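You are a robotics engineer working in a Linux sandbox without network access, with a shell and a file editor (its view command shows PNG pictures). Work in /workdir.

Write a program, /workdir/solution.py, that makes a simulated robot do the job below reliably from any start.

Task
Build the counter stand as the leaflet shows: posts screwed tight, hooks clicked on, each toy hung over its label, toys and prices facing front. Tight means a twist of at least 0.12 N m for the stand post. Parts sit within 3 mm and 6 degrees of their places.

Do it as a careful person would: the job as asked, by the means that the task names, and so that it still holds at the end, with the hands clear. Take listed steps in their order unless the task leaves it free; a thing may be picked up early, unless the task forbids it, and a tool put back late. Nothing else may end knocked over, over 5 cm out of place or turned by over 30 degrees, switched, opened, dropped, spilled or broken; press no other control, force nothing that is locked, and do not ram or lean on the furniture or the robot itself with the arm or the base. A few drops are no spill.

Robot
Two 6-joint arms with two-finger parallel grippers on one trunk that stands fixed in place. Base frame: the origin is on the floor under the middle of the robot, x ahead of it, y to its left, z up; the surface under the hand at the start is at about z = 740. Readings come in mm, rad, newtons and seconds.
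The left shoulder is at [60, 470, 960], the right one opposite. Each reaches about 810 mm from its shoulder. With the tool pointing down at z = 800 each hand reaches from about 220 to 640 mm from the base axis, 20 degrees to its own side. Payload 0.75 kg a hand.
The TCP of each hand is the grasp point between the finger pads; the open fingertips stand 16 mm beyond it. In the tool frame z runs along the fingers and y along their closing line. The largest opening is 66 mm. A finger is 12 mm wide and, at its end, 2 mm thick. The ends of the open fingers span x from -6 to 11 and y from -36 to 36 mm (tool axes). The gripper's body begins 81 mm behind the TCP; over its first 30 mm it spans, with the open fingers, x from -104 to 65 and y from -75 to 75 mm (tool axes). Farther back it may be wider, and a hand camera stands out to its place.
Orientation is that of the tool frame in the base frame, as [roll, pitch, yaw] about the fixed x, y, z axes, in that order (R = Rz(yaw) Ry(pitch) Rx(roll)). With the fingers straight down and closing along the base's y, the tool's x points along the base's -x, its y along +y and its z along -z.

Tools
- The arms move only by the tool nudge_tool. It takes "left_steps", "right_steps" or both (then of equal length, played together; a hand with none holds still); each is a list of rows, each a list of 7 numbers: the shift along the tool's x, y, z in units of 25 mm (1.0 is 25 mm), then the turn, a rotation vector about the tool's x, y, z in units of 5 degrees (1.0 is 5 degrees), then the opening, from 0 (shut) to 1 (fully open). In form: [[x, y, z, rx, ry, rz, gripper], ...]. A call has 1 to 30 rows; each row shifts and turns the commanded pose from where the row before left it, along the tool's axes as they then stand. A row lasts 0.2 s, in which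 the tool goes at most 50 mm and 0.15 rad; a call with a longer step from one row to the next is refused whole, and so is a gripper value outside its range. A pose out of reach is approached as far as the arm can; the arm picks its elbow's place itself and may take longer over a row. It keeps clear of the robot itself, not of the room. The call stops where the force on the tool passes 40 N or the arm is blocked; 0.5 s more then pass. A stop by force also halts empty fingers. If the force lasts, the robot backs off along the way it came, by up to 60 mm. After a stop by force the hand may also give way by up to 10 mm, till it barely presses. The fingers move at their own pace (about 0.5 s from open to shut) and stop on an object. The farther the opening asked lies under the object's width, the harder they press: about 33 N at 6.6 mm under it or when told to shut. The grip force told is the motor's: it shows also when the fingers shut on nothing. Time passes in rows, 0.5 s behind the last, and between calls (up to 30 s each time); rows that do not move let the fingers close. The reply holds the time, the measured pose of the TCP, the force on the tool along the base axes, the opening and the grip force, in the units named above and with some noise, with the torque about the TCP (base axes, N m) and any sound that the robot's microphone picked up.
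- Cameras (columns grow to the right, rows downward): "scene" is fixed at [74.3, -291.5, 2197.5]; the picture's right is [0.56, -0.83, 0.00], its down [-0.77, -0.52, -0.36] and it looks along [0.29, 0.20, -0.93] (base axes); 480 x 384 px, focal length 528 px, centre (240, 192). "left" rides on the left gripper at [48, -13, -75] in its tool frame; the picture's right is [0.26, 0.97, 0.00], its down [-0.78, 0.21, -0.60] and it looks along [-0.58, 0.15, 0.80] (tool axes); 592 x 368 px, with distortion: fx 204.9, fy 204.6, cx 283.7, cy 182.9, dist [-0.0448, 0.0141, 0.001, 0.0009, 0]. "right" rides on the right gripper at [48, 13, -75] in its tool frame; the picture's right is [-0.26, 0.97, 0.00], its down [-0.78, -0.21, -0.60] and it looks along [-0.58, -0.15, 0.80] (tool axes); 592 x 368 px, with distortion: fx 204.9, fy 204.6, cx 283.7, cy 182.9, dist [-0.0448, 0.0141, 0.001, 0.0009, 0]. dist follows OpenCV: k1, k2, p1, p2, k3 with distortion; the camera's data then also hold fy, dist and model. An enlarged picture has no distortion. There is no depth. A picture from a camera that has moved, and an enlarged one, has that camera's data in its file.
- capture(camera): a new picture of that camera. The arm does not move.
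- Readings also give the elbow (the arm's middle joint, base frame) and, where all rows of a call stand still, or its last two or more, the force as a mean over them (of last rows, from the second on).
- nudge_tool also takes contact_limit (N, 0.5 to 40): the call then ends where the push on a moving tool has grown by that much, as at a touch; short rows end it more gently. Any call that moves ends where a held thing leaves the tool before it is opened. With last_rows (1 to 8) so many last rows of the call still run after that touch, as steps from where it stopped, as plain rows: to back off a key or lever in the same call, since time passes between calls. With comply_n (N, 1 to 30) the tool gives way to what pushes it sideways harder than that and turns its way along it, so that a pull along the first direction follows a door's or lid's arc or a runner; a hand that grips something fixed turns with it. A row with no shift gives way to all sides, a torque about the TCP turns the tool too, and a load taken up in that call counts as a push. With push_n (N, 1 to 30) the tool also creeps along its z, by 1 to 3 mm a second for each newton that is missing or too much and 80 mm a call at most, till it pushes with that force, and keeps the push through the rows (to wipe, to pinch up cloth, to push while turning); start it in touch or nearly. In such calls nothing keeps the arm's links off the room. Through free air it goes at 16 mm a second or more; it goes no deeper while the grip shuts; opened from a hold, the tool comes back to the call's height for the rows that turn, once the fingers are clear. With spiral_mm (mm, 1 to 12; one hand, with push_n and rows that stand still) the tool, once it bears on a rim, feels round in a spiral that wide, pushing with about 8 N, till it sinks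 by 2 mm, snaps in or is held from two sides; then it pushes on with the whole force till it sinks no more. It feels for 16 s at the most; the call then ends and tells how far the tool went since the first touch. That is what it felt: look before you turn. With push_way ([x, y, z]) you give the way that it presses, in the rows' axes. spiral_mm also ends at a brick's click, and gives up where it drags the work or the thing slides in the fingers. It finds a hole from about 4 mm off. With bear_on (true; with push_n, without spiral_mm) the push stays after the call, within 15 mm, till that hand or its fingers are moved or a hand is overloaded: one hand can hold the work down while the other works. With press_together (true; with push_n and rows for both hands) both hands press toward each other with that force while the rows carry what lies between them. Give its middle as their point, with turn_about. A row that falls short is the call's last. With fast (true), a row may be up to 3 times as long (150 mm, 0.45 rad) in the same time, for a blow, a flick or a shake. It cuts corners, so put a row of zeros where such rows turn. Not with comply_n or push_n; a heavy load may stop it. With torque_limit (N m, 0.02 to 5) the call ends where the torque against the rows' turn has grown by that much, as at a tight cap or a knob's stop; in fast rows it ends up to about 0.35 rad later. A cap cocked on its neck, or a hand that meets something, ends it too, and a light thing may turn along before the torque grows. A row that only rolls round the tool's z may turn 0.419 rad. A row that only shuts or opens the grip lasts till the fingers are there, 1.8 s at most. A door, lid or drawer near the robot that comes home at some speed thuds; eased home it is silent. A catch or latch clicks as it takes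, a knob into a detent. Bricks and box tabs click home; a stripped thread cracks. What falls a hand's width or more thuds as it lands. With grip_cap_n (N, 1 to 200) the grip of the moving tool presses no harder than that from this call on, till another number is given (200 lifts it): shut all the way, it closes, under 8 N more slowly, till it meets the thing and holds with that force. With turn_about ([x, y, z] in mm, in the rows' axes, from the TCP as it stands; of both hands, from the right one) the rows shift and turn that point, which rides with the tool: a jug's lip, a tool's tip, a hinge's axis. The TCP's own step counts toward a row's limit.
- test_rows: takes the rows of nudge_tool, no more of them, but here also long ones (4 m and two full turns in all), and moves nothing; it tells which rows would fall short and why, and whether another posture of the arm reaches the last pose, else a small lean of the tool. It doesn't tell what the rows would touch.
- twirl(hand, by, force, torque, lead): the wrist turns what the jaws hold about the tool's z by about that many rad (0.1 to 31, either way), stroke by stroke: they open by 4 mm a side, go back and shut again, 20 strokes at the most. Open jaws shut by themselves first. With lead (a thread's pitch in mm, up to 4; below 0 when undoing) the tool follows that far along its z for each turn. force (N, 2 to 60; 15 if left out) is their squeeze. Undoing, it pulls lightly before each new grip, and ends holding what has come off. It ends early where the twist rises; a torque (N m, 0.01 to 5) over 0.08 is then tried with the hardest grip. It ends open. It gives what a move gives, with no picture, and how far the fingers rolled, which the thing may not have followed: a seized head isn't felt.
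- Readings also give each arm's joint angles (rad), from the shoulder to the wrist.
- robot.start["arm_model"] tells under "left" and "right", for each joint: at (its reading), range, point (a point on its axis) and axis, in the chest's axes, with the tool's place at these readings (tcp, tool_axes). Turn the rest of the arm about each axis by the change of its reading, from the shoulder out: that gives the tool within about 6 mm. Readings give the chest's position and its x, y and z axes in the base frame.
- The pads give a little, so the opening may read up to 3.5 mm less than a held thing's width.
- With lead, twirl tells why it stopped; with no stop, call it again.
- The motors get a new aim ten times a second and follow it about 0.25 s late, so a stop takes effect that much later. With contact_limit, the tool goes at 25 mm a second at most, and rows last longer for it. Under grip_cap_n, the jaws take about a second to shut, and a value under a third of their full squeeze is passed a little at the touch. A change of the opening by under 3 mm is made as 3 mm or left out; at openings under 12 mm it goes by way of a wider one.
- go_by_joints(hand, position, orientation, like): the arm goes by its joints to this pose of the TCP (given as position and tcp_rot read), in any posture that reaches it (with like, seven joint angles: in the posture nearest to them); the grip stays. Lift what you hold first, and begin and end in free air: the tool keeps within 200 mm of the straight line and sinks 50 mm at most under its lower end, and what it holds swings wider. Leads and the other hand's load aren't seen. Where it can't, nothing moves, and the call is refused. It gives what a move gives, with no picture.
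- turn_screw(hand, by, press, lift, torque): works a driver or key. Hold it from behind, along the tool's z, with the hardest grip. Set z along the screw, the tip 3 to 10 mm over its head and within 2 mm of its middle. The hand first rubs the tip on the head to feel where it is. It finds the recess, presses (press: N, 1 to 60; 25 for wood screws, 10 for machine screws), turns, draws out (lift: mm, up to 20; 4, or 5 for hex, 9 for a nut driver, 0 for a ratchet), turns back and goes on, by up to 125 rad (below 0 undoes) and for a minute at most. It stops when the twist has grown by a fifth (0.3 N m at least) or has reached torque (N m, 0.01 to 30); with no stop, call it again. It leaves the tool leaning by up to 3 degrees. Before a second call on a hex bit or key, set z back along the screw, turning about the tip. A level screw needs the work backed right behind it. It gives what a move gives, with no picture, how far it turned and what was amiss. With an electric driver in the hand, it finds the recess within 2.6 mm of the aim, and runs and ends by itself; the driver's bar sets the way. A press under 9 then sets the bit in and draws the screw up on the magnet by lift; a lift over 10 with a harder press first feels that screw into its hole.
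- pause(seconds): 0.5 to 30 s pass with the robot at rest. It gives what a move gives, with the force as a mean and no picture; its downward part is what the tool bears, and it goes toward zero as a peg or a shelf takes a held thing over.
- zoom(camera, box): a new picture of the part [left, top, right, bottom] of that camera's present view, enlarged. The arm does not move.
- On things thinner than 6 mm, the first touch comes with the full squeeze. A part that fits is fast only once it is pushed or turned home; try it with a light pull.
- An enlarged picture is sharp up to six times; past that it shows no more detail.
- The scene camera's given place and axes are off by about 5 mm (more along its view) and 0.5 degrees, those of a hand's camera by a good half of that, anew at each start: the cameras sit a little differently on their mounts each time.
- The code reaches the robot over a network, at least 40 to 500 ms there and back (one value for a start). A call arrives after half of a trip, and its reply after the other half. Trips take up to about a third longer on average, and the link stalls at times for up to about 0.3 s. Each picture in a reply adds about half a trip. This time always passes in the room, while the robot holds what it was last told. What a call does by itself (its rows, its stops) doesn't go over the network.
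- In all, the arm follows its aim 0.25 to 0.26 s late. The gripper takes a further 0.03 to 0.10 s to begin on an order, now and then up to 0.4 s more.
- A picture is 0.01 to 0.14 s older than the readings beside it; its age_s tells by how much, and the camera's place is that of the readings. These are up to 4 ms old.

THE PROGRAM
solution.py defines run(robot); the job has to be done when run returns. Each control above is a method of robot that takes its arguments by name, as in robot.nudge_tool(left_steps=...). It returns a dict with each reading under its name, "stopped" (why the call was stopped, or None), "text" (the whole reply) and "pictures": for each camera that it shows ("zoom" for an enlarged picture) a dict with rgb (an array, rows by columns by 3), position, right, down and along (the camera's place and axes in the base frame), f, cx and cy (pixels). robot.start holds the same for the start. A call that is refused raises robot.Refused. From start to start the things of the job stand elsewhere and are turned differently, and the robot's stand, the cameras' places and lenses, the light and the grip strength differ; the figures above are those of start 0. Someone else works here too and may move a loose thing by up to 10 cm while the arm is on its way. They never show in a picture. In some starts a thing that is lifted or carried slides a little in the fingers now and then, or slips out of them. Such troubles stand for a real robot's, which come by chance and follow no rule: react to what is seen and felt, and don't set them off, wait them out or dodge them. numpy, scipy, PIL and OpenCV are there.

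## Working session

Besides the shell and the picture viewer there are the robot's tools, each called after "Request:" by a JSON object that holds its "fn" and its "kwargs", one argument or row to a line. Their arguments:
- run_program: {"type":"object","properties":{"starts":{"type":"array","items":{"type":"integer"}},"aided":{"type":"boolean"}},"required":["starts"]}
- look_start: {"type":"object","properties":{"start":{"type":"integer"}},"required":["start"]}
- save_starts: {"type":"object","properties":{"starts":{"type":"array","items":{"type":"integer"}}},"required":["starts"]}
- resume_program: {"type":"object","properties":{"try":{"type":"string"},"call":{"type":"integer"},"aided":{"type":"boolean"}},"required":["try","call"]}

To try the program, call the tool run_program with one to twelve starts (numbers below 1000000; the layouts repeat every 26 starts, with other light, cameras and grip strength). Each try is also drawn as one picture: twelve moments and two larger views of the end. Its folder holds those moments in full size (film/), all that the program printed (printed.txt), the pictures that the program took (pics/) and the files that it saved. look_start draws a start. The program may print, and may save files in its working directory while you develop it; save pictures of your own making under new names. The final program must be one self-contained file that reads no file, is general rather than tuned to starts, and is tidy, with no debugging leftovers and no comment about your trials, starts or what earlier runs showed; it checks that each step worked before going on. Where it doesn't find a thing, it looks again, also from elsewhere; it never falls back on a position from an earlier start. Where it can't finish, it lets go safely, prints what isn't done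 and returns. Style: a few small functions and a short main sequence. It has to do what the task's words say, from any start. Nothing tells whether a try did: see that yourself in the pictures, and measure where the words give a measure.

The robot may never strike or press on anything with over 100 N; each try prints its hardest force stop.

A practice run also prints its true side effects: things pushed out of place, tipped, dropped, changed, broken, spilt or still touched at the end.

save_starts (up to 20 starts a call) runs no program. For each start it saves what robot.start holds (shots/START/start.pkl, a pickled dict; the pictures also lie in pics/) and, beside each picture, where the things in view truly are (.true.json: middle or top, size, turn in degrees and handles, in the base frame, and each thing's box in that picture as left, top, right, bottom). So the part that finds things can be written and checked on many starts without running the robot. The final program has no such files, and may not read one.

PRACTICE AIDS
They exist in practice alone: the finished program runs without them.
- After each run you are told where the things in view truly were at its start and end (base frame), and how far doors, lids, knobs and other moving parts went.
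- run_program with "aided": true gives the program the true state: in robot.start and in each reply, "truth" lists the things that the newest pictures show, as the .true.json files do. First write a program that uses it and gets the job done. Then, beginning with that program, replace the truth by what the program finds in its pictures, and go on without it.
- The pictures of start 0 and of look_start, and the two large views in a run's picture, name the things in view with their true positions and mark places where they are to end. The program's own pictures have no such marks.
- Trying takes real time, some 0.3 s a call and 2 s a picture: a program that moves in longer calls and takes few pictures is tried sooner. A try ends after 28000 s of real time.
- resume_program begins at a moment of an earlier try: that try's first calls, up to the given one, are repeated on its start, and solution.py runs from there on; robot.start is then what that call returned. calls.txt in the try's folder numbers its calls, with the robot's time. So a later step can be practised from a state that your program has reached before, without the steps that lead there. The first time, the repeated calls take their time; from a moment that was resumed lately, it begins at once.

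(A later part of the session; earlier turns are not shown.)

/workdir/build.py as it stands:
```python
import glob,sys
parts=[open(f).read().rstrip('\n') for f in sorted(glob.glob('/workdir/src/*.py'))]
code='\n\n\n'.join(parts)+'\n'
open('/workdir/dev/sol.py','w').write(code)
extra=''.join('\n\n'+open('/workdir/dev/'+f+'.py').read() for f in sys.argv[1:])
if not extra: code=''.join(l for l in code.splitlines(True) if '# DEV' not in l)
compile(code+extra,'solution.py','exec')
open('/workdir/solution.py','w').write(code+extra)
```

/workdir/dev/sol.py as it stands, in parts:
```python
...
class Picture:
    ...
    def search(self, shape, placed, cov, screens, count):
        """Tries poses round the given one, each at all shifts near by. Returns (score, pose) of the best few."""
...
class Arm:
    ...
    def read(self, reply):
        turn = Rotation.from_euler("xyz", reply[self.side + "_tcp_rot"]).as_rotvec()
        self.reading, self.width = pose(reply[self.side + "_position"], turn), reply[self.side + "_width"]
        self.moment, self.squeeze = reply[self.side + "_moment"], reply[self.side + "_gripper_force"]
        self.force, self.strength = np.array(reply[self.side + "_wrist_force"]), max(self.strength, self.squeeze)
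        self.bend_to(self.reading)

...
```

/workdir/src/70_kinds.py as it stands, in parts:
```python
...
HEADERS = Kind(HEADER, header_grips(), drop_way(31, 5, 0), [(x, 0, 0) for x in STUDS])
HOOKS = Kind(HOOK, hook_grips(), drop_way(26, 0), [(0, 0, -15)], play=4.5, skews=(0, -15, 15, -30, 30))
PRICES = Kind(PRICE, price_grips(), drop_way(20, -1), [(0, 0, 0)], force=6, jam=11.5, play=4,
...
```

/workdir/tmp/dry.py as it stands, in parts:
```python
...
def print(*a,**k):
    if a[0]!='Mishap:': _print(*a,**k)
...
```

```bash
cd /workdir && grep -rn "def misfit" -A10 --include=*.py . 2>/dev/null | grep -v "^./runs" | head -14; grep -rl "STEP" runs/*/ --include=*.txt --include=*.log | tail -5; cat tmp/sl.py | head -40; ls -t tmp/*.py | head -5
```

```text
./dev/x.py:5:def misfit(self):
./dev/x.py-6-    error = inv(self.host.pose @ self.seat @ self.kind.turns) @ self.pose
./dev/x.py-7-    error = error[norm(turn_of(error), axis=1).argmin()]
./dev/x.py-8-    return ((apply(self.pose, self.kind.spots) - apply(self.pose @ inv(error), self.kind.spots)) @ self.host.pose[:3, :3]).round(1).tolist(), (turn_of(error) / DEG).round(1).tolist()
./dev/x.py-9-def report(w):
./dev/x.py-10-    import re; sys.path.insert(0, '/workdir'); from truthlib import things
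./dev/x.py-11-    T = things(int(re.search(r'start(\d+)', os.getcwd())[1]) % 26); off = w.base.middle - [t for t in T if 'base' in t['name']][0]['centre']
./dev/x.py-12-    for t in T:
./dev/x.py-13-        b = min(w.bodies, key=lambda b: norm(t['centre'] + off - b.middle) + 1e3 * (not b.known)); R = b.pose; e = b.middle - off - t['centre']
./dev/x.py-14-        dy = (np.arctan2(R[1, 0], R[0, 0]) / DEG - t['yaw'] + 180) % 360 - 180; dt = np.arccos(R[2, 2].clip(-1, 1)) / DEG - t['tilt']
./dev/x.py-15-        bad = norm(e) > 8 or abs(dt) > 6 or (abs(dy) > 8 and len(b.shape.turns) == 1) or ('card' in t['name'] and 'ybgp'[b.looks[0].argmax()] != t['name'][0])
--
./tmp/solution_052.py:2435:def misfit(self):
./tmp/solution_052.py-2436-    error = inv(self.host.pose @ self.seat @ self.kind.turns) @ self.pose
runs/055_start157/log.txt
runs/056_start157/log.txt
runs/058_start2605/log.txt
runs/058_start2616/log.txt
runs/060_start2616/log.txt
import glob,re
for f in sorted(glob.glob('runs/0[45]*/log.txt')):
    L=open(f).read().split('\n'); g=""
    for i,l in enumerate(L):
        if ' GRIP ' in l: g=l
        if 'MISHAP' in l and 'left the tool' in l:
            c=next((x for x in L[i:] if 'CONFIRM' in x and 'True' in x),'')
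            print(f[5:18],g[:45],'|',l[:52],'|',c[c.find('CONF')+8:][:50])
tmp/st3.py
tmp/ends.py
tmp/st2.py
tmp/solution_061.py
tmp/cov.py
```

```bash
cd /workdir && cat > tmp/st4.py <<'EOF'
import glob,re,ast
import numpy as np
out={'price':[], 'hook':[]}
for f in sorted(glob.glob('runs/0[345]*/log.txt')):
    L=open(f).read().split('\n'); cur=None
    for i,l in enumerate(L):
        if ' INSTALL ' in l:
            cur='price' if 'price' in l else 'hook' if 'hook' in l else None
        if ' STEP ' in l and cur:
            nxt=next((x for x in L[i+1:] if re.search(r' (STEP|SITS|MISHAP|SEAT|INSTALL) ',x)),'')
            if ' STEP ' in nxt: continue
            m=re.search(r'\[\[(.*?)\]\]',l)
            v=np.array([float(a) for a in m[1].split(',')])
            lo,hi=(-1,20) if cur=='price' else (0,26)
            d=np.linalg.norm([v[0],v[1],max(abs(v[2]-np.clip(v[2],lo,hi)),1)])
            end=next((x for x in L[i+1:] if re.search(r' (MISHAP|SEAT|INSTALL) ',x)),'')
            out[cur].append((round(d,1),tuple(v),'ok' if 'INSTALL' in end else end[-70:],f[5:18]))
for k,v in out.items():
    print(k,len(v))
    for r in sorted(v)[::-1][:10]: print('  ',r)
EOF
python tmp/st4.py | sed 's/np.float64//g'
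```

```text
price 214
   ((2.6), ((-2.4), (-0.2), (1.6)), 'ok', '042_start64/l')
   ((2.4), ((-0.0), (-2.2), (0.9)), 'ok', '055_start150/')
   ((2.3), ((-0.6), (2.0), (0.1)), 'ok', '052_start137/')
   ((2.2), ((-1.9), (0.5), (1.5)), 'ok', '046_start111/')
   ((2.2), ((-2.0), (-0.0), (-0.1)), 'ok', '033_start0/lo')
   ((2.1), ((-1.9), (0.1), (1.0)), 'ok', '055_start149/')
   ((2.0), ((-1.1), (1.3), (0.5)), 'ok', '046_start126/')
   ((1.9), ((0.4), (1.6), (0.8)), 'ok', '046_start104/')
   ((1.8), ((1.0), (1.1), (1.3)), 'ok', '052_start137/')
   ((1.8), ((0.7), (1.3), (1.3)), 'ok', '043_start90/l')
hook 272
   ((17.0), ((-4.8), (-7.5), (-14.5)), '4] MISHAP the right arm cannot follow a straight line here [65.9, 1.0]', '043_start90/l')
   ((5.8), ((5.7), (0.3), (1.4)), ' left the tool; the commanded pose is now the measured one [0.0, 65.5]', '055_start157/')
   ((5.6), ((-5.4), (-1.0), (4.1)), '1447 2904s c218] MISHAP the hook does not sit in its seat [66.0, 66.0]', '040_start52/l')
   ((5.2), ((4.9), (1.5), (2.1)), 'ok', '046_start106/')
   ((4.9), ((0.7), (-4.7), (10.1)), '[1194 2230s c40] SEAT 0.6', '056_start157/')
   ((4.2), ((4.0), (0.6), (4.3)), '[594 1338s c89] MISHAP the hook does not sit in its seat [65.8, 65.6]', '055_start154/')
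   ((4.2), ((-3.9), (-1.2), (5.6)), '[838 1966s c156] MISHAP the hook does not sit in its seat [66.0, 65.8]', '046_start123/')
   ((3.7), ((-2.9), (1.5), (-1.8)), 'ok', '040_start52/l')
   ((3.2), ((-2.4), (1.9), (2.7)), 'ok', '040_start62/l')
   ((3.2), ((-2.9), (1.0), (2.9)), 'ok', '046_start105/')
```

```bash
cd /workdir && sed -i 's/play=4.5,/play=4,/' src/70_kinds.py && python build.py && awk 'length>120' solution.py; grep -n "play" solution.py; python -c "import solution" && rm -rf tmp/src_062 && cp -r src tmp/src_062 && cp solution.py tmp/solution_062.py
```

```text
853:    def play(self, commands):
895:        self.play(commands)
1389:    is `play` mm beside its way. In picking it up, the hand may be askew by one of the angles `skews`, since the part
1393:    def __init__(self, shape, grips, way, spots, slack=4.5, force=9.0, jam=9.0, play=np.inf, skews=(0,)):
1395:        self.slack, self.force, self.jam, self.play = slack, force, jam, play
1539:HOOKS = Kind(HOOK, hook_grips(), drop_way(26, 0), [(0, 0, -15)], play=4, skews=(0, -15, 15, -30, 30))
1540:PRICES = Kind(PRICE, price_grips(), drop_way(20, -1), [(0, 0, 0)], force=6, jam=11.5, play=4,
1895:    if not in_sight or part.lag(-1 if part.kind is CARDS else 1) > part.kind.jam or part.lag(0) > part.kind.play:
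```

Request:
{"fn": "run_program", "kwargs": {
  "starts": [181,182,183,184,185,186,187,188,189,190,191,192]
}}

```text
start 181: the program ran to its end; ended at 3141 s after 1608 calls; force stops 0; side effects: none; picture: runs/062_start181/film.png
truly, at the start (base frame, mm): stand base middle [491.0, 70.0, 752.0], turned -88.0 degrees; hook bar middle [349.0, 101.0, 765.0], turned -90.0 degrees; yellow toy card middle [372.0, 595.0, 751.0], turned 137.0 degrees; blue toy card middle [474.0, 433.0, 751.0], turned -5.0 degrees; green toy card middle [446.0, 352.0, 751.0], turned 9.0 degrees; pink toy card middle [259.0, 435.0, 756.0], turned -165.0 degrees; price ticket holder middle [285.0, -331.0, 753.0], turned 135.0 degrees; price ticket holder middle [291.0, -177.0, 753.0], turned -86.0 degrees; price ticket holder middle [235.0, -210.0, 753.0], turned 131.0 degrees; price ticket holder middle [355.0, -197.0, 753.0], turned -29.0 degrees; header sign middle [263.0, 80.0, 770.0], turned -81.0 degrees; stand post middle [604.0, 391.0, 864.0], turned -107.0 degrees; stand post middle [583.0, 318.0, 864.0], turned -107.0 degrees; display hook middle [506.0, -166.0, 782.0], turned -90.0 degrees; display hook middle [506.0, -212.0, 782.0], turned -90.0 degrees; display hook middle [506.0, -258.0, 782.0], turned -90.0 degrees
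truly, at the end (base frame, mm): stand base middle [495.0, 69.0, 752.0], turned -88.0 degrees; hook bar middle [535.0, 70.0, 917.0], turned -88.0 degrees; yellow toy card middle [478.0, 195.0, 852.0], turned -89.0 degrees; blue toy card middle [483.0, 111.0, 853.0], turned -88.0 degrees; green toy card middle [484.0, 26.0, 853.0], turned -87.0 degrees; pink toy card middle [486.0, -59.0, 853.0], turned -87.0 degrees; price ticket holder middle [445.0, 25.0, 940.0], turned -87.0 degrees; price ticket holder middle [442.0, 109.0, 940.0], turned -88.0 degrees; price ticket holder middle [448.0, -61.0, 940.0], turned -88.0 degrees; price ticket holder middle [439.0, 194.0, 940.0], turned -88.0 degrees; header sign middle [536.0, 70.0, 977.0], turned -88.0 degrees; stand post middle [543.0, -102.0, 862.0], turned -132.0 degrees; stand post middle [531.0, 242.0, 862.0], turned 157.0 degrees; display hook middle [482.0, 196.0, 917.0], turned -88.0 degrees; display hook middle [485.0, 111.0, 917.0], turned -88.0 degrees; display hook middle [488.0, 26.0, 917.0], turned -88.0 degrees
Mishap: stopped in row 6 (right hand): the held thing left the tool; the commanded pose is now the measured one
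The stand is built.

start 182: the program ran to its end; ended at 2831 s after 1450 calls; force stops 0; side effects: none; picture: runs/062_start182/film.png
truly, at the start (base frame, mm): stand base middle [593.0, 144.0, 752.0], turned -90.0 degrees; hook bar middle [435.0, 34.0, 765.0], turned -102.0 degrees; yellow toy card middle [371.0, 299.0, 755.0], turned 34.0 degrees; blue toy card middle [445.0, 556.0, 751.0], turned -176.0 degrees; green toy card middle [764.0, 490.0, 751.0], turned 148.0 degrees; pink toy card middle [390.0, 428.0, 757.0], turned 88.0 degrees; price ticket holder middle [372.0, -354.0, 753.0], turned 169.0 degrees; price ticket holder middle [331.0, -237.0, 753.0], turned -173.0 degrees; price ticket holder middle [416.0, -282.0, 753.0], turned 46.0 degrees; price ticket holder middle [381.0, -197.0, 753.0], turned 174.0 degrees; header sign middle [292.0, 53.0, 770.0], turned -91.0 degrees; stand post middle [585.0, 463.0, 864.0], turned -90.0 degrees; stand post middle [585.0, 387.0, 864.0], turned -90.0 degrees; display hook middle [547.0, -106.0, 750.0], turned -152.0 degrees; display hook middle [573.0, -206.0, 782.0], turned -88.0 degrees; display hook middle [574.0, -252.0, 782.0], turned -88.0 degrees
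truly, at the end (base frame, mm): stand base middle [471.0, 23.0, 752.0], turned -102.0 degrees; hook bar middle [511.0, 15.0, 917.0], turned -102.0 degrees; yellow toy card middle [487.0, 150.0, 853.0], turned -102.0 degrees; blue toy card middle [470.0, 67.0, 853.0], turned -102.0 degrees; green toy card middle [451.0, -15.0, 853.0], turned -102.0 degrees; pink toy card middle [431.0, -98.0, 853.0], turned -101.0 degrees; price ticket holder middle [394.0, -90.0, 940.0], turned -102.0 degrees; price ticket holder middle [430.0, 76.0, 940.0], turned -102.0 degrees; price ticket holder middle [412.0, -7.0, 940.0], turned -102.0 degrees; price ticket holder middle [447.0, 159.0, 940.0], turned -102.0 degrees; header sign middle [513.0, 15.0, 977.0], turned -102.0 degrees; stand post middle [477.0, -154.0, 862.0], turned -84.0 degrees; stand post middle [548.0, 183.0, 862.0], turned -102.0 degrees; display hook middle [454.0, -16.0, 918.0], turned -102.0 degrees; display hook middle [490.0, 150.0, 918.0], turned -102.0 degrees; display hook middle [472.0, 67.0, 918.0], turned -102.0 degrees
The stand is built.

start 183: the program ran to its end; ended at 2885 s after 1584 calls; force stops 0; side effects: none; picture: runs/062_start183/film.png
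truly, at the start (base frame, mm): stand base middle [542.0, 37.0, 752.0], turned -80.0 degrees; hook bar middle [412.0, 102.0, 765.0], turned -91.0 degrees; yellow toy card middle [520.0, 385.0, 755.0], turned -119.0 degrees; blue toy card middle [464.0, 498.0, 758.0], turned 43.0 degrees; green toy card middle [575.0, 271.0, 751.0], turned -83.0 degrees; pink toy card middle [326.0, 353.0, 751.0], turned 88.0 degrees; price ticket holder middle [627.0, -431.0, 753.0], turned -99.0 degrees; price ticket holder middle [507.0, -310.0, 753.0], turned 109.0 degrees; price ticket holder middle [432.0, -379.0, 753.0], turned 175.0 degrees; price ticket holder middle [414.0, -224.0, 753.0], turned -153.0 degrees; header sign middle [355.0, -18.0, 770.0], turned -90.0 degrees; stand post middle [686.0, 418.0, 864.0], turned -84.0 degrees; stand post middle [694.0, 342.0, 864.0], turned -84.0 degrees; display hook middle [606.0, -216.0, 782.0], turned -90.0 degrees; display hook middle [606.0, -262.0, 782.0], turned -90.0 degrees; display hook middle [606.0, -308.0, 782.0], turned -90.0 degrees
truly, at the end (base frame, mm): stand base middle [522.0, 43.0, 752.0], turned -75.0 degrees; hook bar middle [560.0, 53.0, 917.0], turned -75.0 degrees; yellow toy card middle [478.0, 164.0, 853.0], turned -75.0 degrees; blue toy card middle [498.0, 81.0, 853.0], turned -76.0 degrees; green toy card middle [520.0, -1.0, 853.0], turned -75.0 degrees; pink toy card middle [542.0, -83.0, 853.0], turned -75.0 degrees; price ticket holder middle [505.0, -94.0, 940.0], turned -75.0 degrees; price ticket holder middle [461.0, 71.0, 940.0], turned -75.0 degrees; price ticket holder middle [439.0, 153.0, 940.0], turned -75.0 degrees; price ticket holder middle [482.0, -11.0, 940.0], turned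 -75.0 degrees; header sign middle [562.0, 54.0, 977.0], turned -75.0 degrees; stand post middle [606.0, -112.0, 862.0], turned 162.0 degrees; stand post middle [519.0, 220.0, 862.0], turned -74.0 degrees; display hook middle [481.0, 164.0, 918.0], turned -75.0 degrees; display hook middle [503.0, 82.0, 918.0], turned -75.0 degrees; display hook middle [524.0, 0.0, 918.0], turned -75.0 degrees
Mishap: the right arm cannot follow a straight line here
Mishap: no hand gets at the base
Mishap: no hand gets at the base
Mishap: the price holder does not sit in its seat
The stand is built.

start 184: the program ran to its end; ended at 3459 s after 1569 calls; force stops 0; side effects: none; picture: runs/062_start184/film.png
truly, at the start (base frame, mm): stand base middle [506.0, 27.0, 752.0], turned -100.0 degrees; hook bar middle [647.0, -58.0, 765.0], turned 90.0 degrees; yellow toy card middle [500.0, 290.0, 751.0], turned 120.0 degrees; blue toy card middle [706.0, 357.0, 751.0], turned -124.0 degrees; green toy card middle [668.0, 438.0, 751.0], turned -154.0 degrees; pink toy card middle [292.0, 450.0, 751.0], turned 145.0 degrees; price ticket holder middle [553.0, -407.0, 753.0], turned 2.0 degrees; price ticket holder middle [339.0, -171.0, 753.0], turned -11.0 degrees; price ticket holder middle [409.0, -341.0, 753.0], turned -115.0 degrees; price ticket holder middle [465.0, -315.0, 753.0], turned 90.0 degrees; header sign middle [335.0, 98.0, 770.0], turned 78.0 degrees; stand post middle [536.0, 447.0, 864.0], turned -106.0 degrees; stand post middle [515.0, 374.0, 864.0], turned -106.0 degrees; display hook middle [536.0, -226.0, 769.0], turned -89.0 degrees; display hook middle [556.0, -262.0, 782.0], turned -90.0 degrees; display hook middle [556.0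, -308.0, 782.0], turned -90.0 degrees
truly, at the end (base frame, mm): stand base middle [477.0, 52.0, 752.0], turned -91.0 degrees; hook bar middle [517.0, 52.0, 917.0], turned -91.0 degrees; yellow toy card middle [467.0, 180.0, 853.0], turned -91.0 degrees; blue toy card middle [466.0, 95.0, 853.0], turned -91.0 degrees; green toy card middle [465.0, 10.0, 853.0], turned -91.0 degrees; pink toy card middle [463.0, -76.0, 853.0], turned -89.0 degrees; price ticket holder middle [424.0, -76.0, 940.0], turned -90.0 degrees; price ticket holder middle [426.0, 11.0, 940.0], turned -91.0 degrees; price ticket holder middle [428.0, 180.0, 940.0], turned -91.0 degrees; price ticket holder middle [427.0, 95.0, 940.0], turned -91.0 degrees; header sign middle [520.0, 51.0, 977.0], turned 89.0 degrees; stand post middle [517.0, -120.0, 862.0], turned -94.0 degrees; stand post middle [522.0, 224.0, 862.0], turned -135.0 degrees; display hook middle [467.0, -76.0, 918.0], turned -90.0 degrees; display hook middle [471.0, 180.0, 918.0], turned -91.0 degrees; display hook middle [469.0, 95.0, 918.0], turned -91.0 degrees
Mishap: the fingers missed the toy card
Mishap: the price holder is not where it was
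The stand is built.

start 185: the program ran to its end; ended at 2578 s after 1329 calls; force stops 0; side effects: none; picture: runs/062_start185/film.png
truly, at the start (base frame, mm): stand base middle [465.0, 136.0, 752.0], turned -91.0 degrees; hook bar middle [359.0, 88.0, 765.0], turned -90.0 degrees; yellow toy card middle [256.0, 591.0, 751.0], turned 138.0 degrees; blue toy card middle [416.0, 537.0, 751.0], turned 5.0 degrees; green toy card middle [716.0, 150.0, 751.0], turned 2.0 degrees; pink toy card middle [681.0, 249.0, 752.0], turned 34.0 degrees; price ticket holder middle [335.0, -316.0, 753.0], turned -76.0 degrees; price ticket holder middle [458.0, -401.0, 753.0], turned -1.0 degrees; price ticket holder middle [277.0, -339.0, 753.0], turned 132.0 degrees; price ticket holder middle [492.0, -108.0, 753.0], turned -97.0 degrees; header sign middle [302.0, -56.0, 770.0], turned 93.0 degrees; stand post middle [570.0, 479.0, 864.0], turned -101.0 degrees; stand post middle [555.0, 405.0, 864.0], turned -101.0 degrees; display hook middle [502.0, -177.0, 782.0], turned -90.0 degrees; display hook middle [503.0, -223.0, 782.0], turned -90.0 degrees; display hook middle [503.0, -269.0, 782.0], turned -90.0 degrees
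truly, at the end (base frame, mm): stand base middle [468.0, 135.0, 752.0], turned -90.0 degrees; hook bar middle [508.0, 135.0, 917.0], turned -90.0 degrees; yellow toy card middle [457.0, 263.0, 853.0], turned -91.0 degrees; blue toy card middle [458.0, 178.0, 853.0], turned -90.0 degrees; green toy card middle [456.0, 93.0, 853.0], turned -91.0 degrees; pink toy card middle [456.0, 7.0, 853.0], turned -90.0 degrees; price ticket holder middle [416.0, 94.0, 940.0], turned -91.0 degrees; price ticket holder middle [416.0, 8.0, 940.0], turned -90.0 degrees; price ticket holder middle [417.0, 178.0, 940.0], turned -90.0 degrees; price ticket holder middle [418.0, 263.0, 940.0], turned -91.0 degrees; header sign middle [511.0, 134.0, 977.0], turned 90.0 degrees; stand post middle [509.0, -37.0, 862.0], turned 153.0 degrees; stand post middle [511.0, 307.0, 862.0], turned -108.0 degrees; display hook middle [461.0, 263.0, 917.0], turned -91.0 degrees; display hook middle [460.0, 178.0, 917.0], turned -90.0 degrees; display hook middle [459.0, 93.0, 918.0], turned -91.0 degrees
The stand is built.

start 186: the program ran to its end; ended at 3183 s after 1630 calls; force stops 0; side effects: none; picture: runs/062_start186/film.png
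truly, at the start (base frame, mm): stand base middle [490.0, -8.0, 752.0], turned -100.0 degrees; hook bar middle [326.0, -54.0, 765.0], turned -90.0 degrees; yellow toy card middle [559.0, 501.0, 751.0], turned 169.0 degrees; blue toy card middle [445.0, 487.0, 751.0], turned 174.0 degrees; green toy card middle [700.0, 289.0, 751.0], turned -99.0 degrees; pink toy card middle [309.0, 528.0, 751.0], turned 42.0 degrees; price ticket holder middle [224.0, 23.0, 753.0], turned 97.0 degrees; price ticket holder middle [315.0, -485.0, 753.0], turned -156.0 degrees; price ticket holder middle [347.0, -405.0, 753.0], turned 25.0 degrees; price ticket holder middle [285.0, -290.0, 753.0], turned -158.0 degrees; header sign middle [276.0, -28.0, 770.0], turned -89.0 degrees; stand post middle [498.0, 325.0, 864.0], turned -73.0 degrees; stand post middle [520.0, 252.0, 864.0], turned -73.0 degrees; display hook middle [497.0, -318.0, 782.0], turned -76.0 degrees; display hook middle [508.0, -362.0, 782.0], turned -76.0 degrees; display hook middle [520.0, -407.0, 782.0], turned -76.0 degrees
truly, at the end (base frame, mm): stand base middle [493.0, -7.0, 752.0], turned -101.0 degrees; hook bar middle [533.0, -14.0, 917.0], turned -101.0 degrees; yellow toy card middle [506.0, 121.0, 853.0], turned -101.0 degrees; blue toy card middle [492.0, 37.0, 853.0], turned -100.0 degrees; green toy card middle [475.0, -47.0, 853.0], turned -99.0 degrees; pink toy card middle [459.0, -131.0, 853.0], turned -99.0 degrees; price ticket holder middle [435.0, -41.0, 940.0], turned -100.0 degrees; price ticket holder middle [467.0, 128.0, 940.0], turned -100.0 degrees; price ticket holder middle [419.0, -125.0, 940.0], turned -99.0 degrees; price ticket holder middle [451.0, 44.0, 940.0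], turned -101.0 degrees; header sign middle [535.0, -14.0, 977.0], turned -101.0 degrees; stand post middle [503.0, -184.0, 862.0], turned 155.0 degrees; stand post middle [566.0, 154.0, 862.0], turned -98.0 degrees; display hook middle [508.0, 120.0, 918.0], turned -101.0 degrees; display hook middle [493.0, 36.0, 918.0], turned -101.0 degrees; display hook middle [477.0, -48.0, 918.0], turned -99.0 degrees
Mishap: the hook jams
Mishap: the hook is not where it was
The stand is built.

start 187: the program ran to its end; ended at 2630 s after 1321 calls; force stops 0; side effects: none; picture: runs/062_start187/film.png
truly, at the start (base frame, mm): stand base middle [525.0, 50.0, 752.0], turned -90.0 degrees; hook bar middle [410.0, 50.0, 765.0], turned -90.0 degrees; yellow toy card middle [592.0, 489.0, 751.0], turned -10.0 degrees; blue toy card middle [269.0, 470.0, 751.0], turned 88.0 degrees; green toy card middle [666.0, 324.0, 751.0], turned 69.0 degrees; pink toy card middle [458.0, 490.0, 755.0], turned -112.0 degrees; price ticket holder middle [285.0, -294.0, 753.0], turned -50.0 degrees; price ticket holder middle [463.0, -347.0, 753.0], turned -50.0 degrees; price ticket holder middle [454.0, -262.0, 753.0], turned 33.0 degrees; price ticket holder middle [274.0, -98.0, 753.0], turned -94.0 degrees; header sign middle [322.0, 50.0, 770.0], turned -90.0 degrees; stand post middle [585.0, 413.0, 864.0], turned -90.0 degrees; stand post middle [585.0, 337.0, 864.0], turned -90.0 degrees; display hook middle [587.0, -162.0, 750.0], turned 164.0 degrees; display hook middle [556.0, -262.0, 782.0], turned -90.0 degrees; display hook middle [556.0, -308.0, 782.0], turned -90.0 degrees
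truly, at the end (base frame, mm): stand base middle [498.0, 54.0, 752.0], turned -84.0 degrees; hook bar middle [537.0, 58.0, 917.0], turned -84.0 degrees; yellow toy card middle [472.0, 180.0, 853.0], turned -85.0 degrees; blue toy card middle [481.0, 95.0, 853.0], turned -84.0 degrees; green toy card middle [489.0, 10.0, 853.0], turned -83.0 degrees; pink toy card middle [497.0, -74.0, 853.0], turned -84.0 degrees; price ticket holder middle [442.0, 91.0, 940.0], turned -84.0 degrees; price ticket holder middle [451.0, 7.0, 940.0], turned -84.0 degrees; price ticket holder middle [460.0, -78.0, 940.0], turned -84.0 degrees; price ticket holder middle [433.0, 175.0, 940.0], turned -84.0 degrees; header sign middle [540.0, 59.0, 977.0], turned -84.0 degrees; stand post middle [557.0, -113.0, 862.0], turned 118.0 degrees; stand post middle [521.0, 229.0, 862.0], turned -105.0 degrees; display hook middle [494.0, 11.0, 918.0], turned -84.0 degrees; display hook middle [476.0, 180.0, 918.0], turned -84.0 degrees; display hook middle [485.0, 95.0, 918.0], turned -84.0 degrees
The stand is built.

start 188: the program ran to its end; ended at 2933 s after 1561 calls; force stops 0; side effects: none; picture: runs/062_start188/film.png
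truly, at the start (base frame, mm): stand base middle [525.0, 50.0, 752.0], turned -90.0 degrees; hook bar middle [413.0, 42.0, 765.0], turned -91.0 degrees; yellow toy card middle [478.0, 576.0, 751.0], turned -65.0 degrees; blue toy card middle [713.0, 204.0, 751.0], turned -3.0 degrees; green toy card middle [303.0, 307.0, 754.0], turned -58.0 degrees; pink toy card middle [503.0, 432.0, 751.0], turned -144.0 degrees; price ticket holder middle [458.0, -408.0, 753.0], turned 38.0 degrees; price ticket holder middle [330.0, -414.0, 753.0], turned 89.0 degrees; price ticket holder middle [333.0, -194.0, 753.0], turned 16.0 degrees; price ticket holder middle [335.0, -113.0, 753.0], turned -117.0 degrees; header sign middle [278.0, 42.0, 770.0], turned 92.0 degrees; stand post middle [621.0, 397.0, 864.0], turned -93.0 degrees; stand post middle [618.0, 321.0, 864.0], turned -93.0 degrees; display hook middle [655.0, -156.0, 762.0], turned -125.0 degrees; display hook middle [609.0, -233.0, 782.0], turned -118.0 degrees; display hook middle [588.0, -274.0, 782.0], turned -118.0 degrees
truly, at the end (base frame, mm): stand base middle [504.0, 57.0, 752.0], turned -85.0 degrees; hook bar middle [544.0, 60.0, 917.0], turned -85.0 degrees; yellow toy card middle [483.0, 183.0, 853.0], turned -86.0 degrees; blue toy card middle [491.0, 99.0, 853.0], turned -85.0 degrees; green toy card middle [494.0, 13.0, 853.0], turned -85.0 degrees; pink toy card middle [502.0, -71.0, 853.0], turned -85.0 degrees; price ticket holder middle [464.0, -74.0, 940.0], turned -85.0 degrees; price ticket holder middle [450.0, 96.0, 940.0], turned -85.0 degrees; price ticket holder middle [456.0, 10.0, 940.0], turned -85.0 degrees; price ticket holder middle [443.0, 179.0, 940.0], turned -85.0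 degrees; header sign middle [547.0, 60.0, 977.0], turned 95.0 degrees; stand post middle [560.0, -111.0, 862.0], turned 160.0 degrees; stand post middle [532.0, 232.0, 862.0], turned 174.0 degrees; display hook middle [499.0, 14.0, 917.0], turned -85.0 degrees; display hook middle [485.0, 183.0, 917.0], turned -85.0 degrees; display hook middle [492.0, 99.0, 917.0], turned -85.0 degrees
Mishap: the fingers lose the post
The stand is built.

start 189: the program ran to its end; ended at 2713 s after 1403 calls; force stops 0; side effects: none; picture: runs/062_start189/film.png
truly, at the start (base frame, mm): stand base middle [475.0, 60.0, 752.0], turned -90.0 degrees; hook bar middle [371.0, -46.0, 765.0], turned 88.0 degrees; yellow toy card middle [687.0, 131.0, 751.0], turned -165.0 degrees; blue toy card middle [642.0, 87.0, 752.0], turned 106.0 degrees; green toy card middle [454.0, 361.0, 751.0], turned 93.0 degrees; pink toy card middle [664.0, 363.0, 751.0], turned 135.0 degrees; price ticket holder middle [332.0, -284.0, 753.0], turned -108.0 degrees; price ticket holder middle [423.0, -469.0, 753.0], turned -61.0 degrees; price ticket holder middle [592.0, -273.0, 753.0], turned 85.0 degrees; price ticket holder middle [376.0, -323.0, 753.0], turned 92.0 degrees; header sign middle [265.0, 25.0, 770.0], turned -86.0 degrees; stand post middle [535.0, 413.0, 864.0], turned -90.0 degrees; stand post middle [535.0, 337.0, 864.0], turned -90.0 degrees; display hook middle [469.0, -243.0, 782.0], turned -76.0 degrees; display hook middle [480.0, -288.0, 782.0], turned -76.0 degrees; display hook middle [491.0, -333.0, 782.0], turned -76.0 degrees
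truly, at the end (base frame, mm): stand base middle [476.0, 60.0, 752.0], turned -90.0 degrees; hook bar middle [516.0, 61.0, 917.0], turned -90.0 degrees; yellow toy card middle [465.0, 188.0, 853.0], turned -90.0 degrees; blue toy card middle [464.0, 103.0, 853.0], turned -90.0 degrees; green toy card middle [464.0, 18.0, 853.0], turned -90.0 degrees; pink toy card middle [464.0, -68.0, 853.0], turned -89.0 degrees; price ticket holder middle [425.0, 102.0, 940.0], turned -89.0 degrees; price ticket holder middle [425.0, 17.0, 940.0], turned -90.0 degrees; price ticket holder middle [426.0, -67.0, 940.0], turned -89.0 degrees; price ticket holder middle [424.0, 187.0, 940.0], turned -89.0 degrees; header sign middle [519.0, 60.0, 977.0], turned -90.0 degrees; stand post middle [519.0, -111.0, 862.0], turned -123.0 degrees; stand post middle [517.0, 233.0, 862.0], turned 170.0 degrees; display hook middle [467.0, 188.0, 918.0], turned -90.0 degrees; display hook middle [468.0, 103.0, 918.0], turned -90.0 degrees; display hook middle [468.0, 18.0, 918.0], turned -90.0 degrees
Mishap: stopped in row 8 (right hand): the held thing left the tool; the commanded pose is now the measured one
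Mishap: the left arm cannot follow a straight line here
The stand is built.

start 190: the program ran to its end; ended at 2866 s after 1368 calls; force stops 0; side effects: none; picture: runs/062_start190/film.png
truly, at the start (base frame, mm): stand base middle [546.0, 38.0, 752.0], turned -96.0 degrees; hook bar middle [421.0, 69.0, 765.0], turned -93.0 degrees; yellow toy card middle [407.0, 473.0, 800.0], turned 45.0 degrees; blue toy card middle [754.0, 346.0, 751.0], turned -171.0 degrees; green toy card middle [627.0, 489.0, 751.0], turned 169.0 degrees; pink toy card middle [275.0, 181.0, 751.0], turned -175.0 degrees; price ticket holder middle [352.0, -197.0, 753.0], turned 176.0 degrees; price ticket holder middle [436.0, -184.0, 753.0], turned -95.0 degrees; price ticket holder middle [423.0, -321.0, 753.0], turned 43.0 degrees; price ticket holder middle [368.0, -441.0, 753.0], turned -164.0 degrees; header sign middle [351.0, 64.0, 770.0], turned -87.0 degrees; stand post middle [608.0, 358.0, 864.0], turned -87.0 degrees; stand post middle [613.0, 282.0, 864.0], turned -87.0 degrees; display hook middle [576.0, -204.0, 782.0], turned -90.0 degrees; display hook middle [576.0, -250.0, 782.0], turned -90.0 degrees; display hook middle [576.0, -296.0, 782.0], turned -90.0 degrees
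truly, at the end (base frame, mm): stand base middle [498.0, -2.0, 752.0], turned -109.0 degrees; hook bar middle [535.0, -15.0, 917.0], turned -109.0 degrees; yellow toy card middle [528.0, 123.0, 852.0], turned -110.0 degrees; blue toy card middle [501.0, 42.0, 853.0], turned -109.0 degrees; green toy card middle [472.0, -38.0, 853.0], turned -109.0 degrees; pink toy card middle [445.0, -119.0, 853.0], turned -108.0 degrees; price ticket holder middle [491.0, 135.0, 940.0], turned -109.0 degrees; price ticket holder middle [408.0, -106.0, 940.0], turned -109.0 degrees; price ticket holder middle [435.0, -26.0, 940.0], turned -109.0 degrees; price ticket holder middle [463.0, 54.0, 940.0], turned -109.0 degrees; header sign middle [538.0, -16.0, 977.0], turned -109.0 degrees; stand post middle [481.0, -178.0, 862.0], turned -10.0 degrees; stand post middle [593.0, 147.0, 862.0], turned -106.0 degrees; display hook middle [531.0, 121.0, 918.0], turned -109.0 degrees; display hook middle [503.0, 41.0, 918.0], turned -109.0 degrees; display hook middle [476.0, -40.0, 918.0], turned -109.0 degrees
Mishap: no hand gets at the base
Mishap: no hand gets at the base
Mishap: no hand gets at the base
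Mishap: no hand gets at the base
The stand is built.

start 191: the program ran to its end; ended at 3509 s after 1502 calls; force stops 0; side effects: none; picture: runs/062_start191/film.png
truly, at the start (base frame, mm): stand base middle [522.0, 50.0, 752.0], turned -89.0 degrees; hook bar middle [410.0, 50.0, 765.0], turned -90.0 degrees; yellow toy card middle [355.0, 254.0, 754.0], turned -63.0 degrees; blue toy card middle [582.0, 369.0, 751.0], turned 117.0 degrees; green toy card middle [279.0, 280.0, 758.0], turned 103.0 degrees; pink toy card middle [369.0, 559.0, 751.0], turned -16.0 degrees; price ticket holder middle [652.0, -329.0, 753.0], turned 177.0 degrees; price ticket holder middle [308.0, -421.0, 753.0], turned -13.0 degrees; price ticket holder middle [475.0, -440.0, 753.0], turned 22.0 degrees; price ticket holder middle [383.0, -329.0, 753.0], turned -68.0 degrees; header sign middle [325.0, -44.0, 770.0], turned -97.0 degrees; stand post middle [697.0, 342.0, 864.0], turned -67.0 degrees; stand post middle [727.0, 272.0, 864.0], turned -67.0 degrees; display hook middle [519.0, -207.0, 782.0], turned -77.0 degrees; display hook middle [530.0, -251.0, 782.0], turned -77.0 degrees; display hook middle [540.0, -296.0, 782.0], turned -77.0 degrees
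truly, at the end (base frame, mm): stand base middle [500.0, 59.0, 752.0], turned -84.0 degrees; hook bar middle [540.0, 63.0, 917.0], turned -84.0 degrees; yellow toy card middle [475.0, 184.0, 853.0], turned -84.0 degrees; blue toy card middle [483.0, 100.0, 853.0], turned -84.0 degrees; green toy card middle [493.0, 15.0, 853.0], turned -84.0 degrees; pink toy card middle [501.0, -70.0, 853.0], turned -84.0 degrees; price ticket holder middle [445.0, 95.0, 940.0], turned -84.0 degrees; price ticket holder middle [463.0, -73.0, 940.0], turned -84.0 degrees; price ticket holder middle [454.0, 11.0, 940.0], turned -84.0 degrees; price ticket holder middle [436.0, 180.0, 940.0], turned -84.0 degrees; header sign middle [541.0, 63.0, 977.0], turned -84.0 degrees; stand post middle [560.0, -108.0, 862.0], turned 176.0 degrees; stand post middle [523.0, 234.0, 862.0], turned -63.0 degrees; display hook middle [478.0, 185.0, 918.0], turned -84.0 degrees; display hook middle [487.0, 100.0, 918.0], turned -84.0 degrees; display hook middle [496.0, 16.0, 918.0], turned -84.0 degrees
Mishap: the right arm cannot follow a straight line here
Mishap: the toy card is not where it was
Mishap: the left arm fell short
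The stand is built.

start 192: the program ran to its end; ended at 2471 s after 1339 calls; force stops 0; side effects: none; picture: runs/062_start192/film.png
truly, at the start (base frame, mm): stand base middle [516.0, 35.0, 752.0], turned -87.0 degrees; hook bar middle [410.0, 50.0, 765.0], turned -90.0 degrees; yellow toy card middle [556.0, 314.0, 751.0], turned -174.0 degrees; blue toy card middle [327.0, 393.0, 757.0], turned 48.0 degrees; green toy card middle [309.0, 219.0, 751.0], turned -74.0 degrees; pink toy card middle [510.0, 476.0, 751.0], turned -171.0 degrees; price ticket holder middle [404.0, -424.0, 753.0], turned -71.0 degrees; price ticket holder middle [485.0, -242.0, 753.0], turned -83.0 degrees; price ticket holder middle [664.0, -141.0, 753.0], turned -124.0 degrees; price ticket holder middle [387.0, -202.0, 753.0], turned -3.0 degrees; header sign middle [308.0, -14.0, 770.0], turned -84.0 degrees; stand post middle [653.0, 439.0, 864.0], turned -79.0 degrees; stand post middle [668.0, 364.0, 864.0], turned -79.0 degrees; display hook middle [556.0, -216.0, 782.0], turned -90.0 degrees; display hook middle [556.0, -262.0, 782.0], turned -90.0 degrees; display hook middle [556.0, -308.0, 782.0], turned -90.0 degrees
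truly, at the end (base frame, mm): stand base middle [492.0, 49.0, 752.0], turned -81.0 degrees; hook bar middle [531.0, 56.0, 917.0], turned -81.0 degrees; yellow toy card middle [459.0, 173.0, 853.0], turned -81.0 degrees; blue toy card middle [474.0, 89.0, 853.0], turned -80.0 degrees; green toy card middle [486.0, 5.0, 853.0], turned -80.0 degrees; pink toy card middle [501.0, -79.0, 853.0], turned -80.0 degrees; price ticket holder middle [421.0, 166.0, 940.0], turned -81.0 degrees; price ticket holder middle [448.0, -1.0, 940.0], turned -81.0 degrees; price ticket holder middle [462.0, -85.0, 940.0], turned -81.0 degrees; price ticket holder middle [435.0, 82.0, 940.0], turned -80.0 degrees; header sign middle [533.0, 56.0, 977.0], turned -80.0 degrees; stand post middle [561.0, -114.0, 862.0], turned 45.0 degrees; stand post middle [505.0, 226.0, 862.0], turned -158.0 degrees; display hook middle [462.0, 173.0, 918.0], turned -81.0 degrees; display hook middle [476.0, 89.0, 918.0], turned -80.0 degrees; display hook middle [490.0, 6.0, 918.0], turned -80.0 degrees
The stand is built.
```

```bash
cd /workdir && python tmp/ends.py 062; cmp solution.py tmp/solution_062.py && cmp solution.py runs/062_start192/solution.py && echo same; grep -il "thud\|crack" runs/062_start*/calls.txt; tail -3 runs/062_start186/calls.txt | cut -c1-200; cat tmp/ends.py
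```

```text
same
1628 3178.5 s nudge_tool
1629 3178.6 s zoom
1630 3182.5 s nudge_tool
import sys,glob,json,cv2,numpy as np
ims=[]
for d in sorted(glob.glob('/workdir/runs/%s_*'%sys.argv[1])):
    L=sorted((int(f.split('/')[-1].split('_')[0]),f) for f in glob.glob(d+'/pics/*_zoom.json'))
    c=[]
    for n,f in L[-16:]:
        j=json.load(open(f))
        if j['position'][2]<1300 and j['position'][0]<430: c.append((j['f'],-n,f))
    f=min(c)[2] if c else L[-1][1]; j=json.load(open(f)); im=cv2.imread(f[:-4]+'png')
    a=np.degrees(np.arctan2(j['right'][2],-j['down'][2])); h,w=im.shape[:2]
    M=cv2.getRotationMatrix2D((w/2,h/2),a,520/w); M[:,2]+=(265-w/2,180-h/2); im=cv2.warpAffine(im,M,(530,360))
    cv2.putText(im,d[-3:]+' '+f.split('/')[-1][:4]+'/%d'%L[-1][0],(2,16),0,0.6,(0,255,255),2); ims.append(im)
ims+=[0*ims[0]]*(-len(ims)%3)
cv2.imwrite('/workdir/tmp/m.png',np.vstack([np.hstack(ims[i:i+3]) for i in range(0,len(ims),3)]))
```

View /workdir/tmp/m.png

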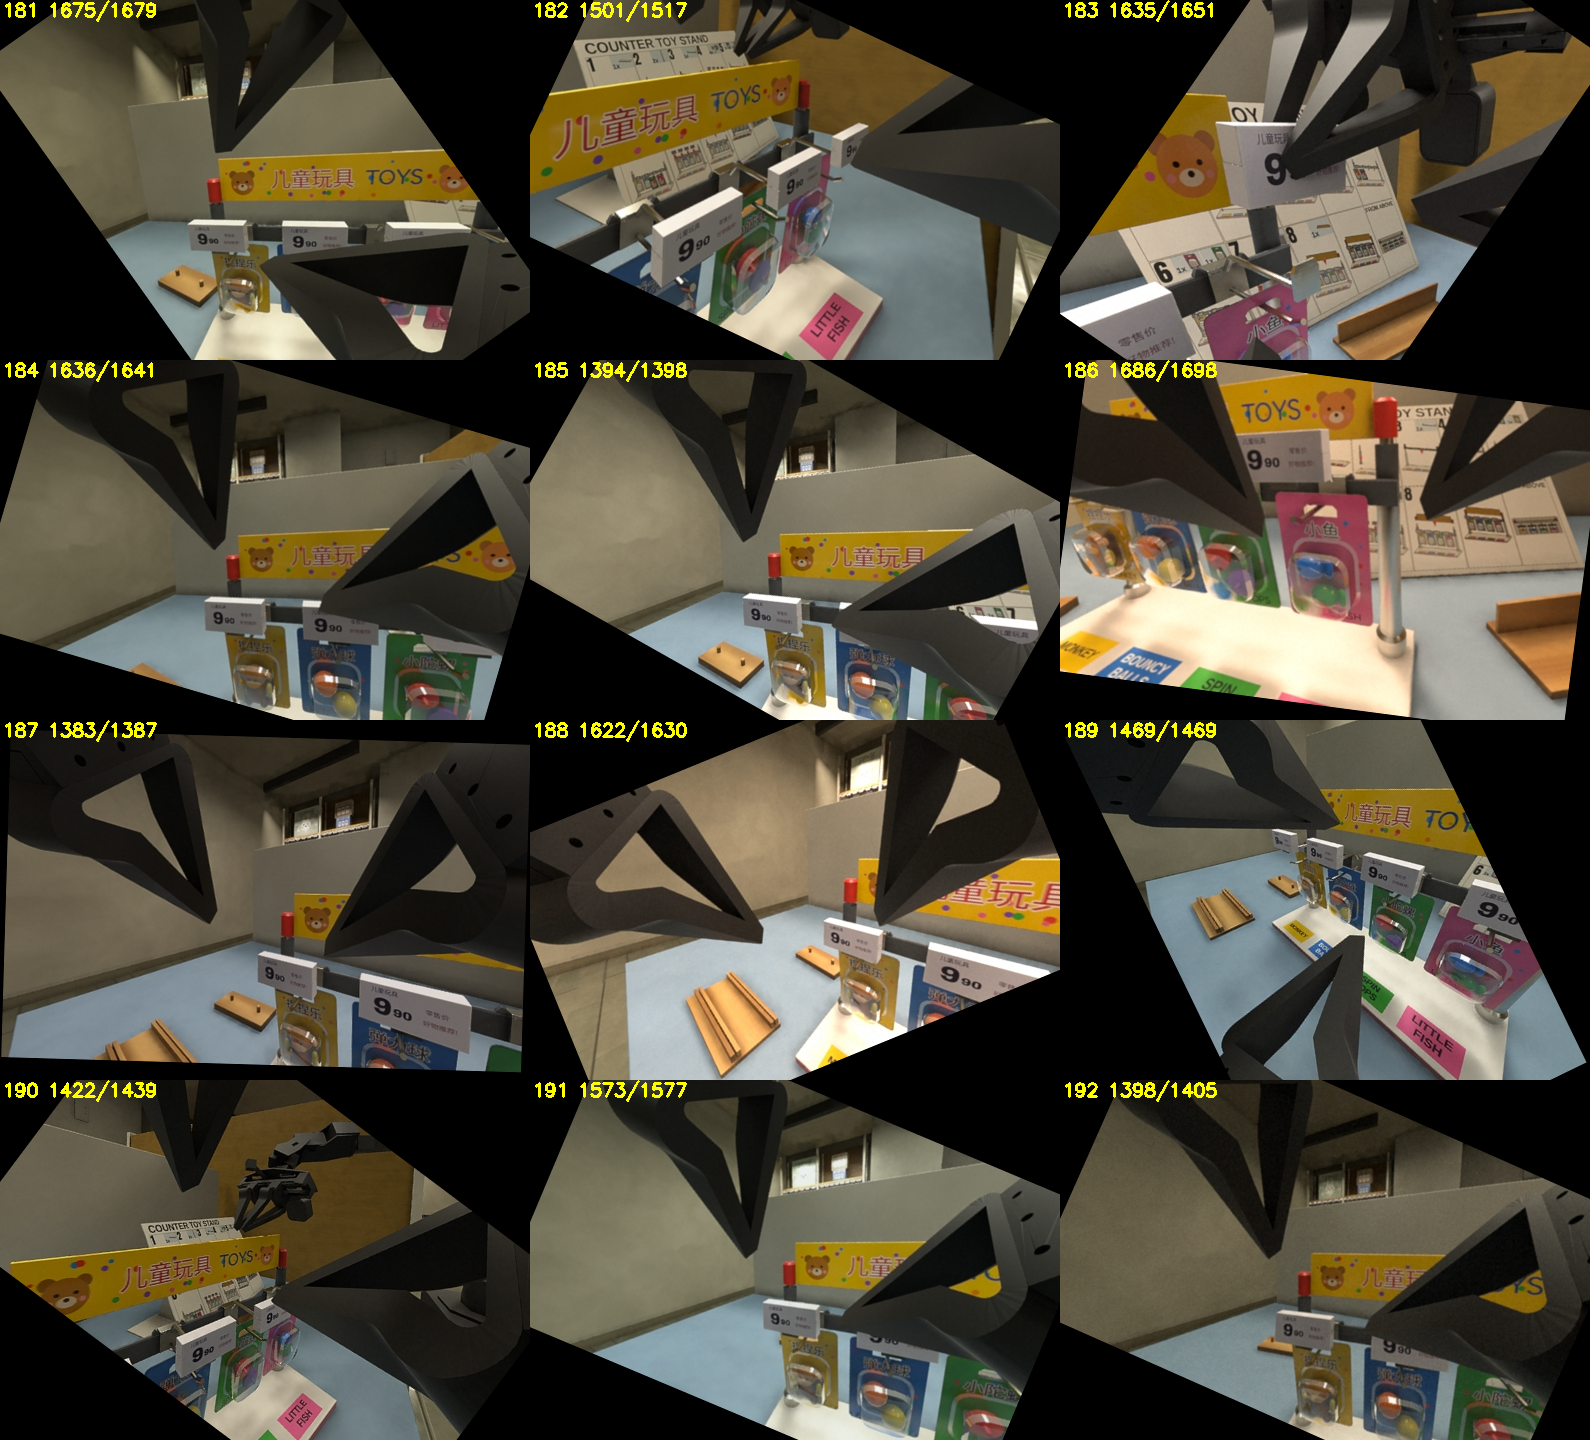

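```bash
cd /workdir && cat pm; ls runs/062_start183/pics | grep png | sort -n | tail -45 | tr '\n' ' '
```

```text
#!/usr/bin/env python
# usage: pm RUN from-to ...  montage of the run's own pictures (env C cols, W width)
import sys,glob,json,cv2,os,numpy as np
d='/workdir/runs/'+sys.argv[1]; ims=[]; W=int(os.environ.get('W',400)); C=int(os.environ.get('C',4)); H=int(W*0.66)
for r in sys.argv[2:]:
    a,b=map(int,(r+'-'+r).split('-')[:2])
    for n in range(a,b+1):
        for f in glob.glob(d+'/pics/%03d_zoom.png'%n):
            j=json.load(open(f[:-3]+'json')); im=cv2.imread(f); k=min(W/im.shape[1],H/im.shape[0]); im=cv2.resize(im,None,fx=k,fy=k,interpolation=cv2.INTER_AREA)
            o=np.zeros((H+1,W+1,3),'u1'); o[:im.shape[0],:im.shape[1]]=im
            cv2.putText(o,'%d %s'%(n,np.round(j['position']).astype(int)),(2,14),0,0.5,(0,255,255),1,cv2.LINE_AA); ims.append(o)
ims=ims[:int(os.environ.get('N',20))]; ims+= [0*ims[0]]*(-len(ims)%C)
cv2.imwrite('/workdir/tmp/m.png',np.vstack([np.hstack(ims[i:i+C]) for i in range(0,len(ims),C)]))
1579_zoom.png 1582_zoom.png 1583_zoom.png 1584_zoom.png 1585_zoom.png 1586_zoom.png 1587_zoom.png 1588_zoom.png 1589_zoom.png 1590_zoom.png 1591_zoom.png 1592_zoom.png 1593_zoom.png 1594_zoom.png 1595_zoom.png 1597_zoom.png 1600_zoom.png 1601_zoom.png 1603_zoom.png 1605_zoom.png 1606_zoom.png 1607_zoom.png 1609_zoom.png 1610_zoom.png 1612_zoom.png 1613_zoom.png 1615_zoom.png 1618_zoom.png 1619_zoom.png 1620_zoom.png 1621_zoom.png 1625_zoom.png 1628_zoom.png 1635_zoom.png 1636_zoom.png 1637_zoom.png 1638_zoom.png 1639_zoom.png 1641_zoom.png 1642_zoom.png 1643_zoom.png 1646_zoom.png 1647_zoom.png 1650_zoom.png 1651_zoom.png 
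```

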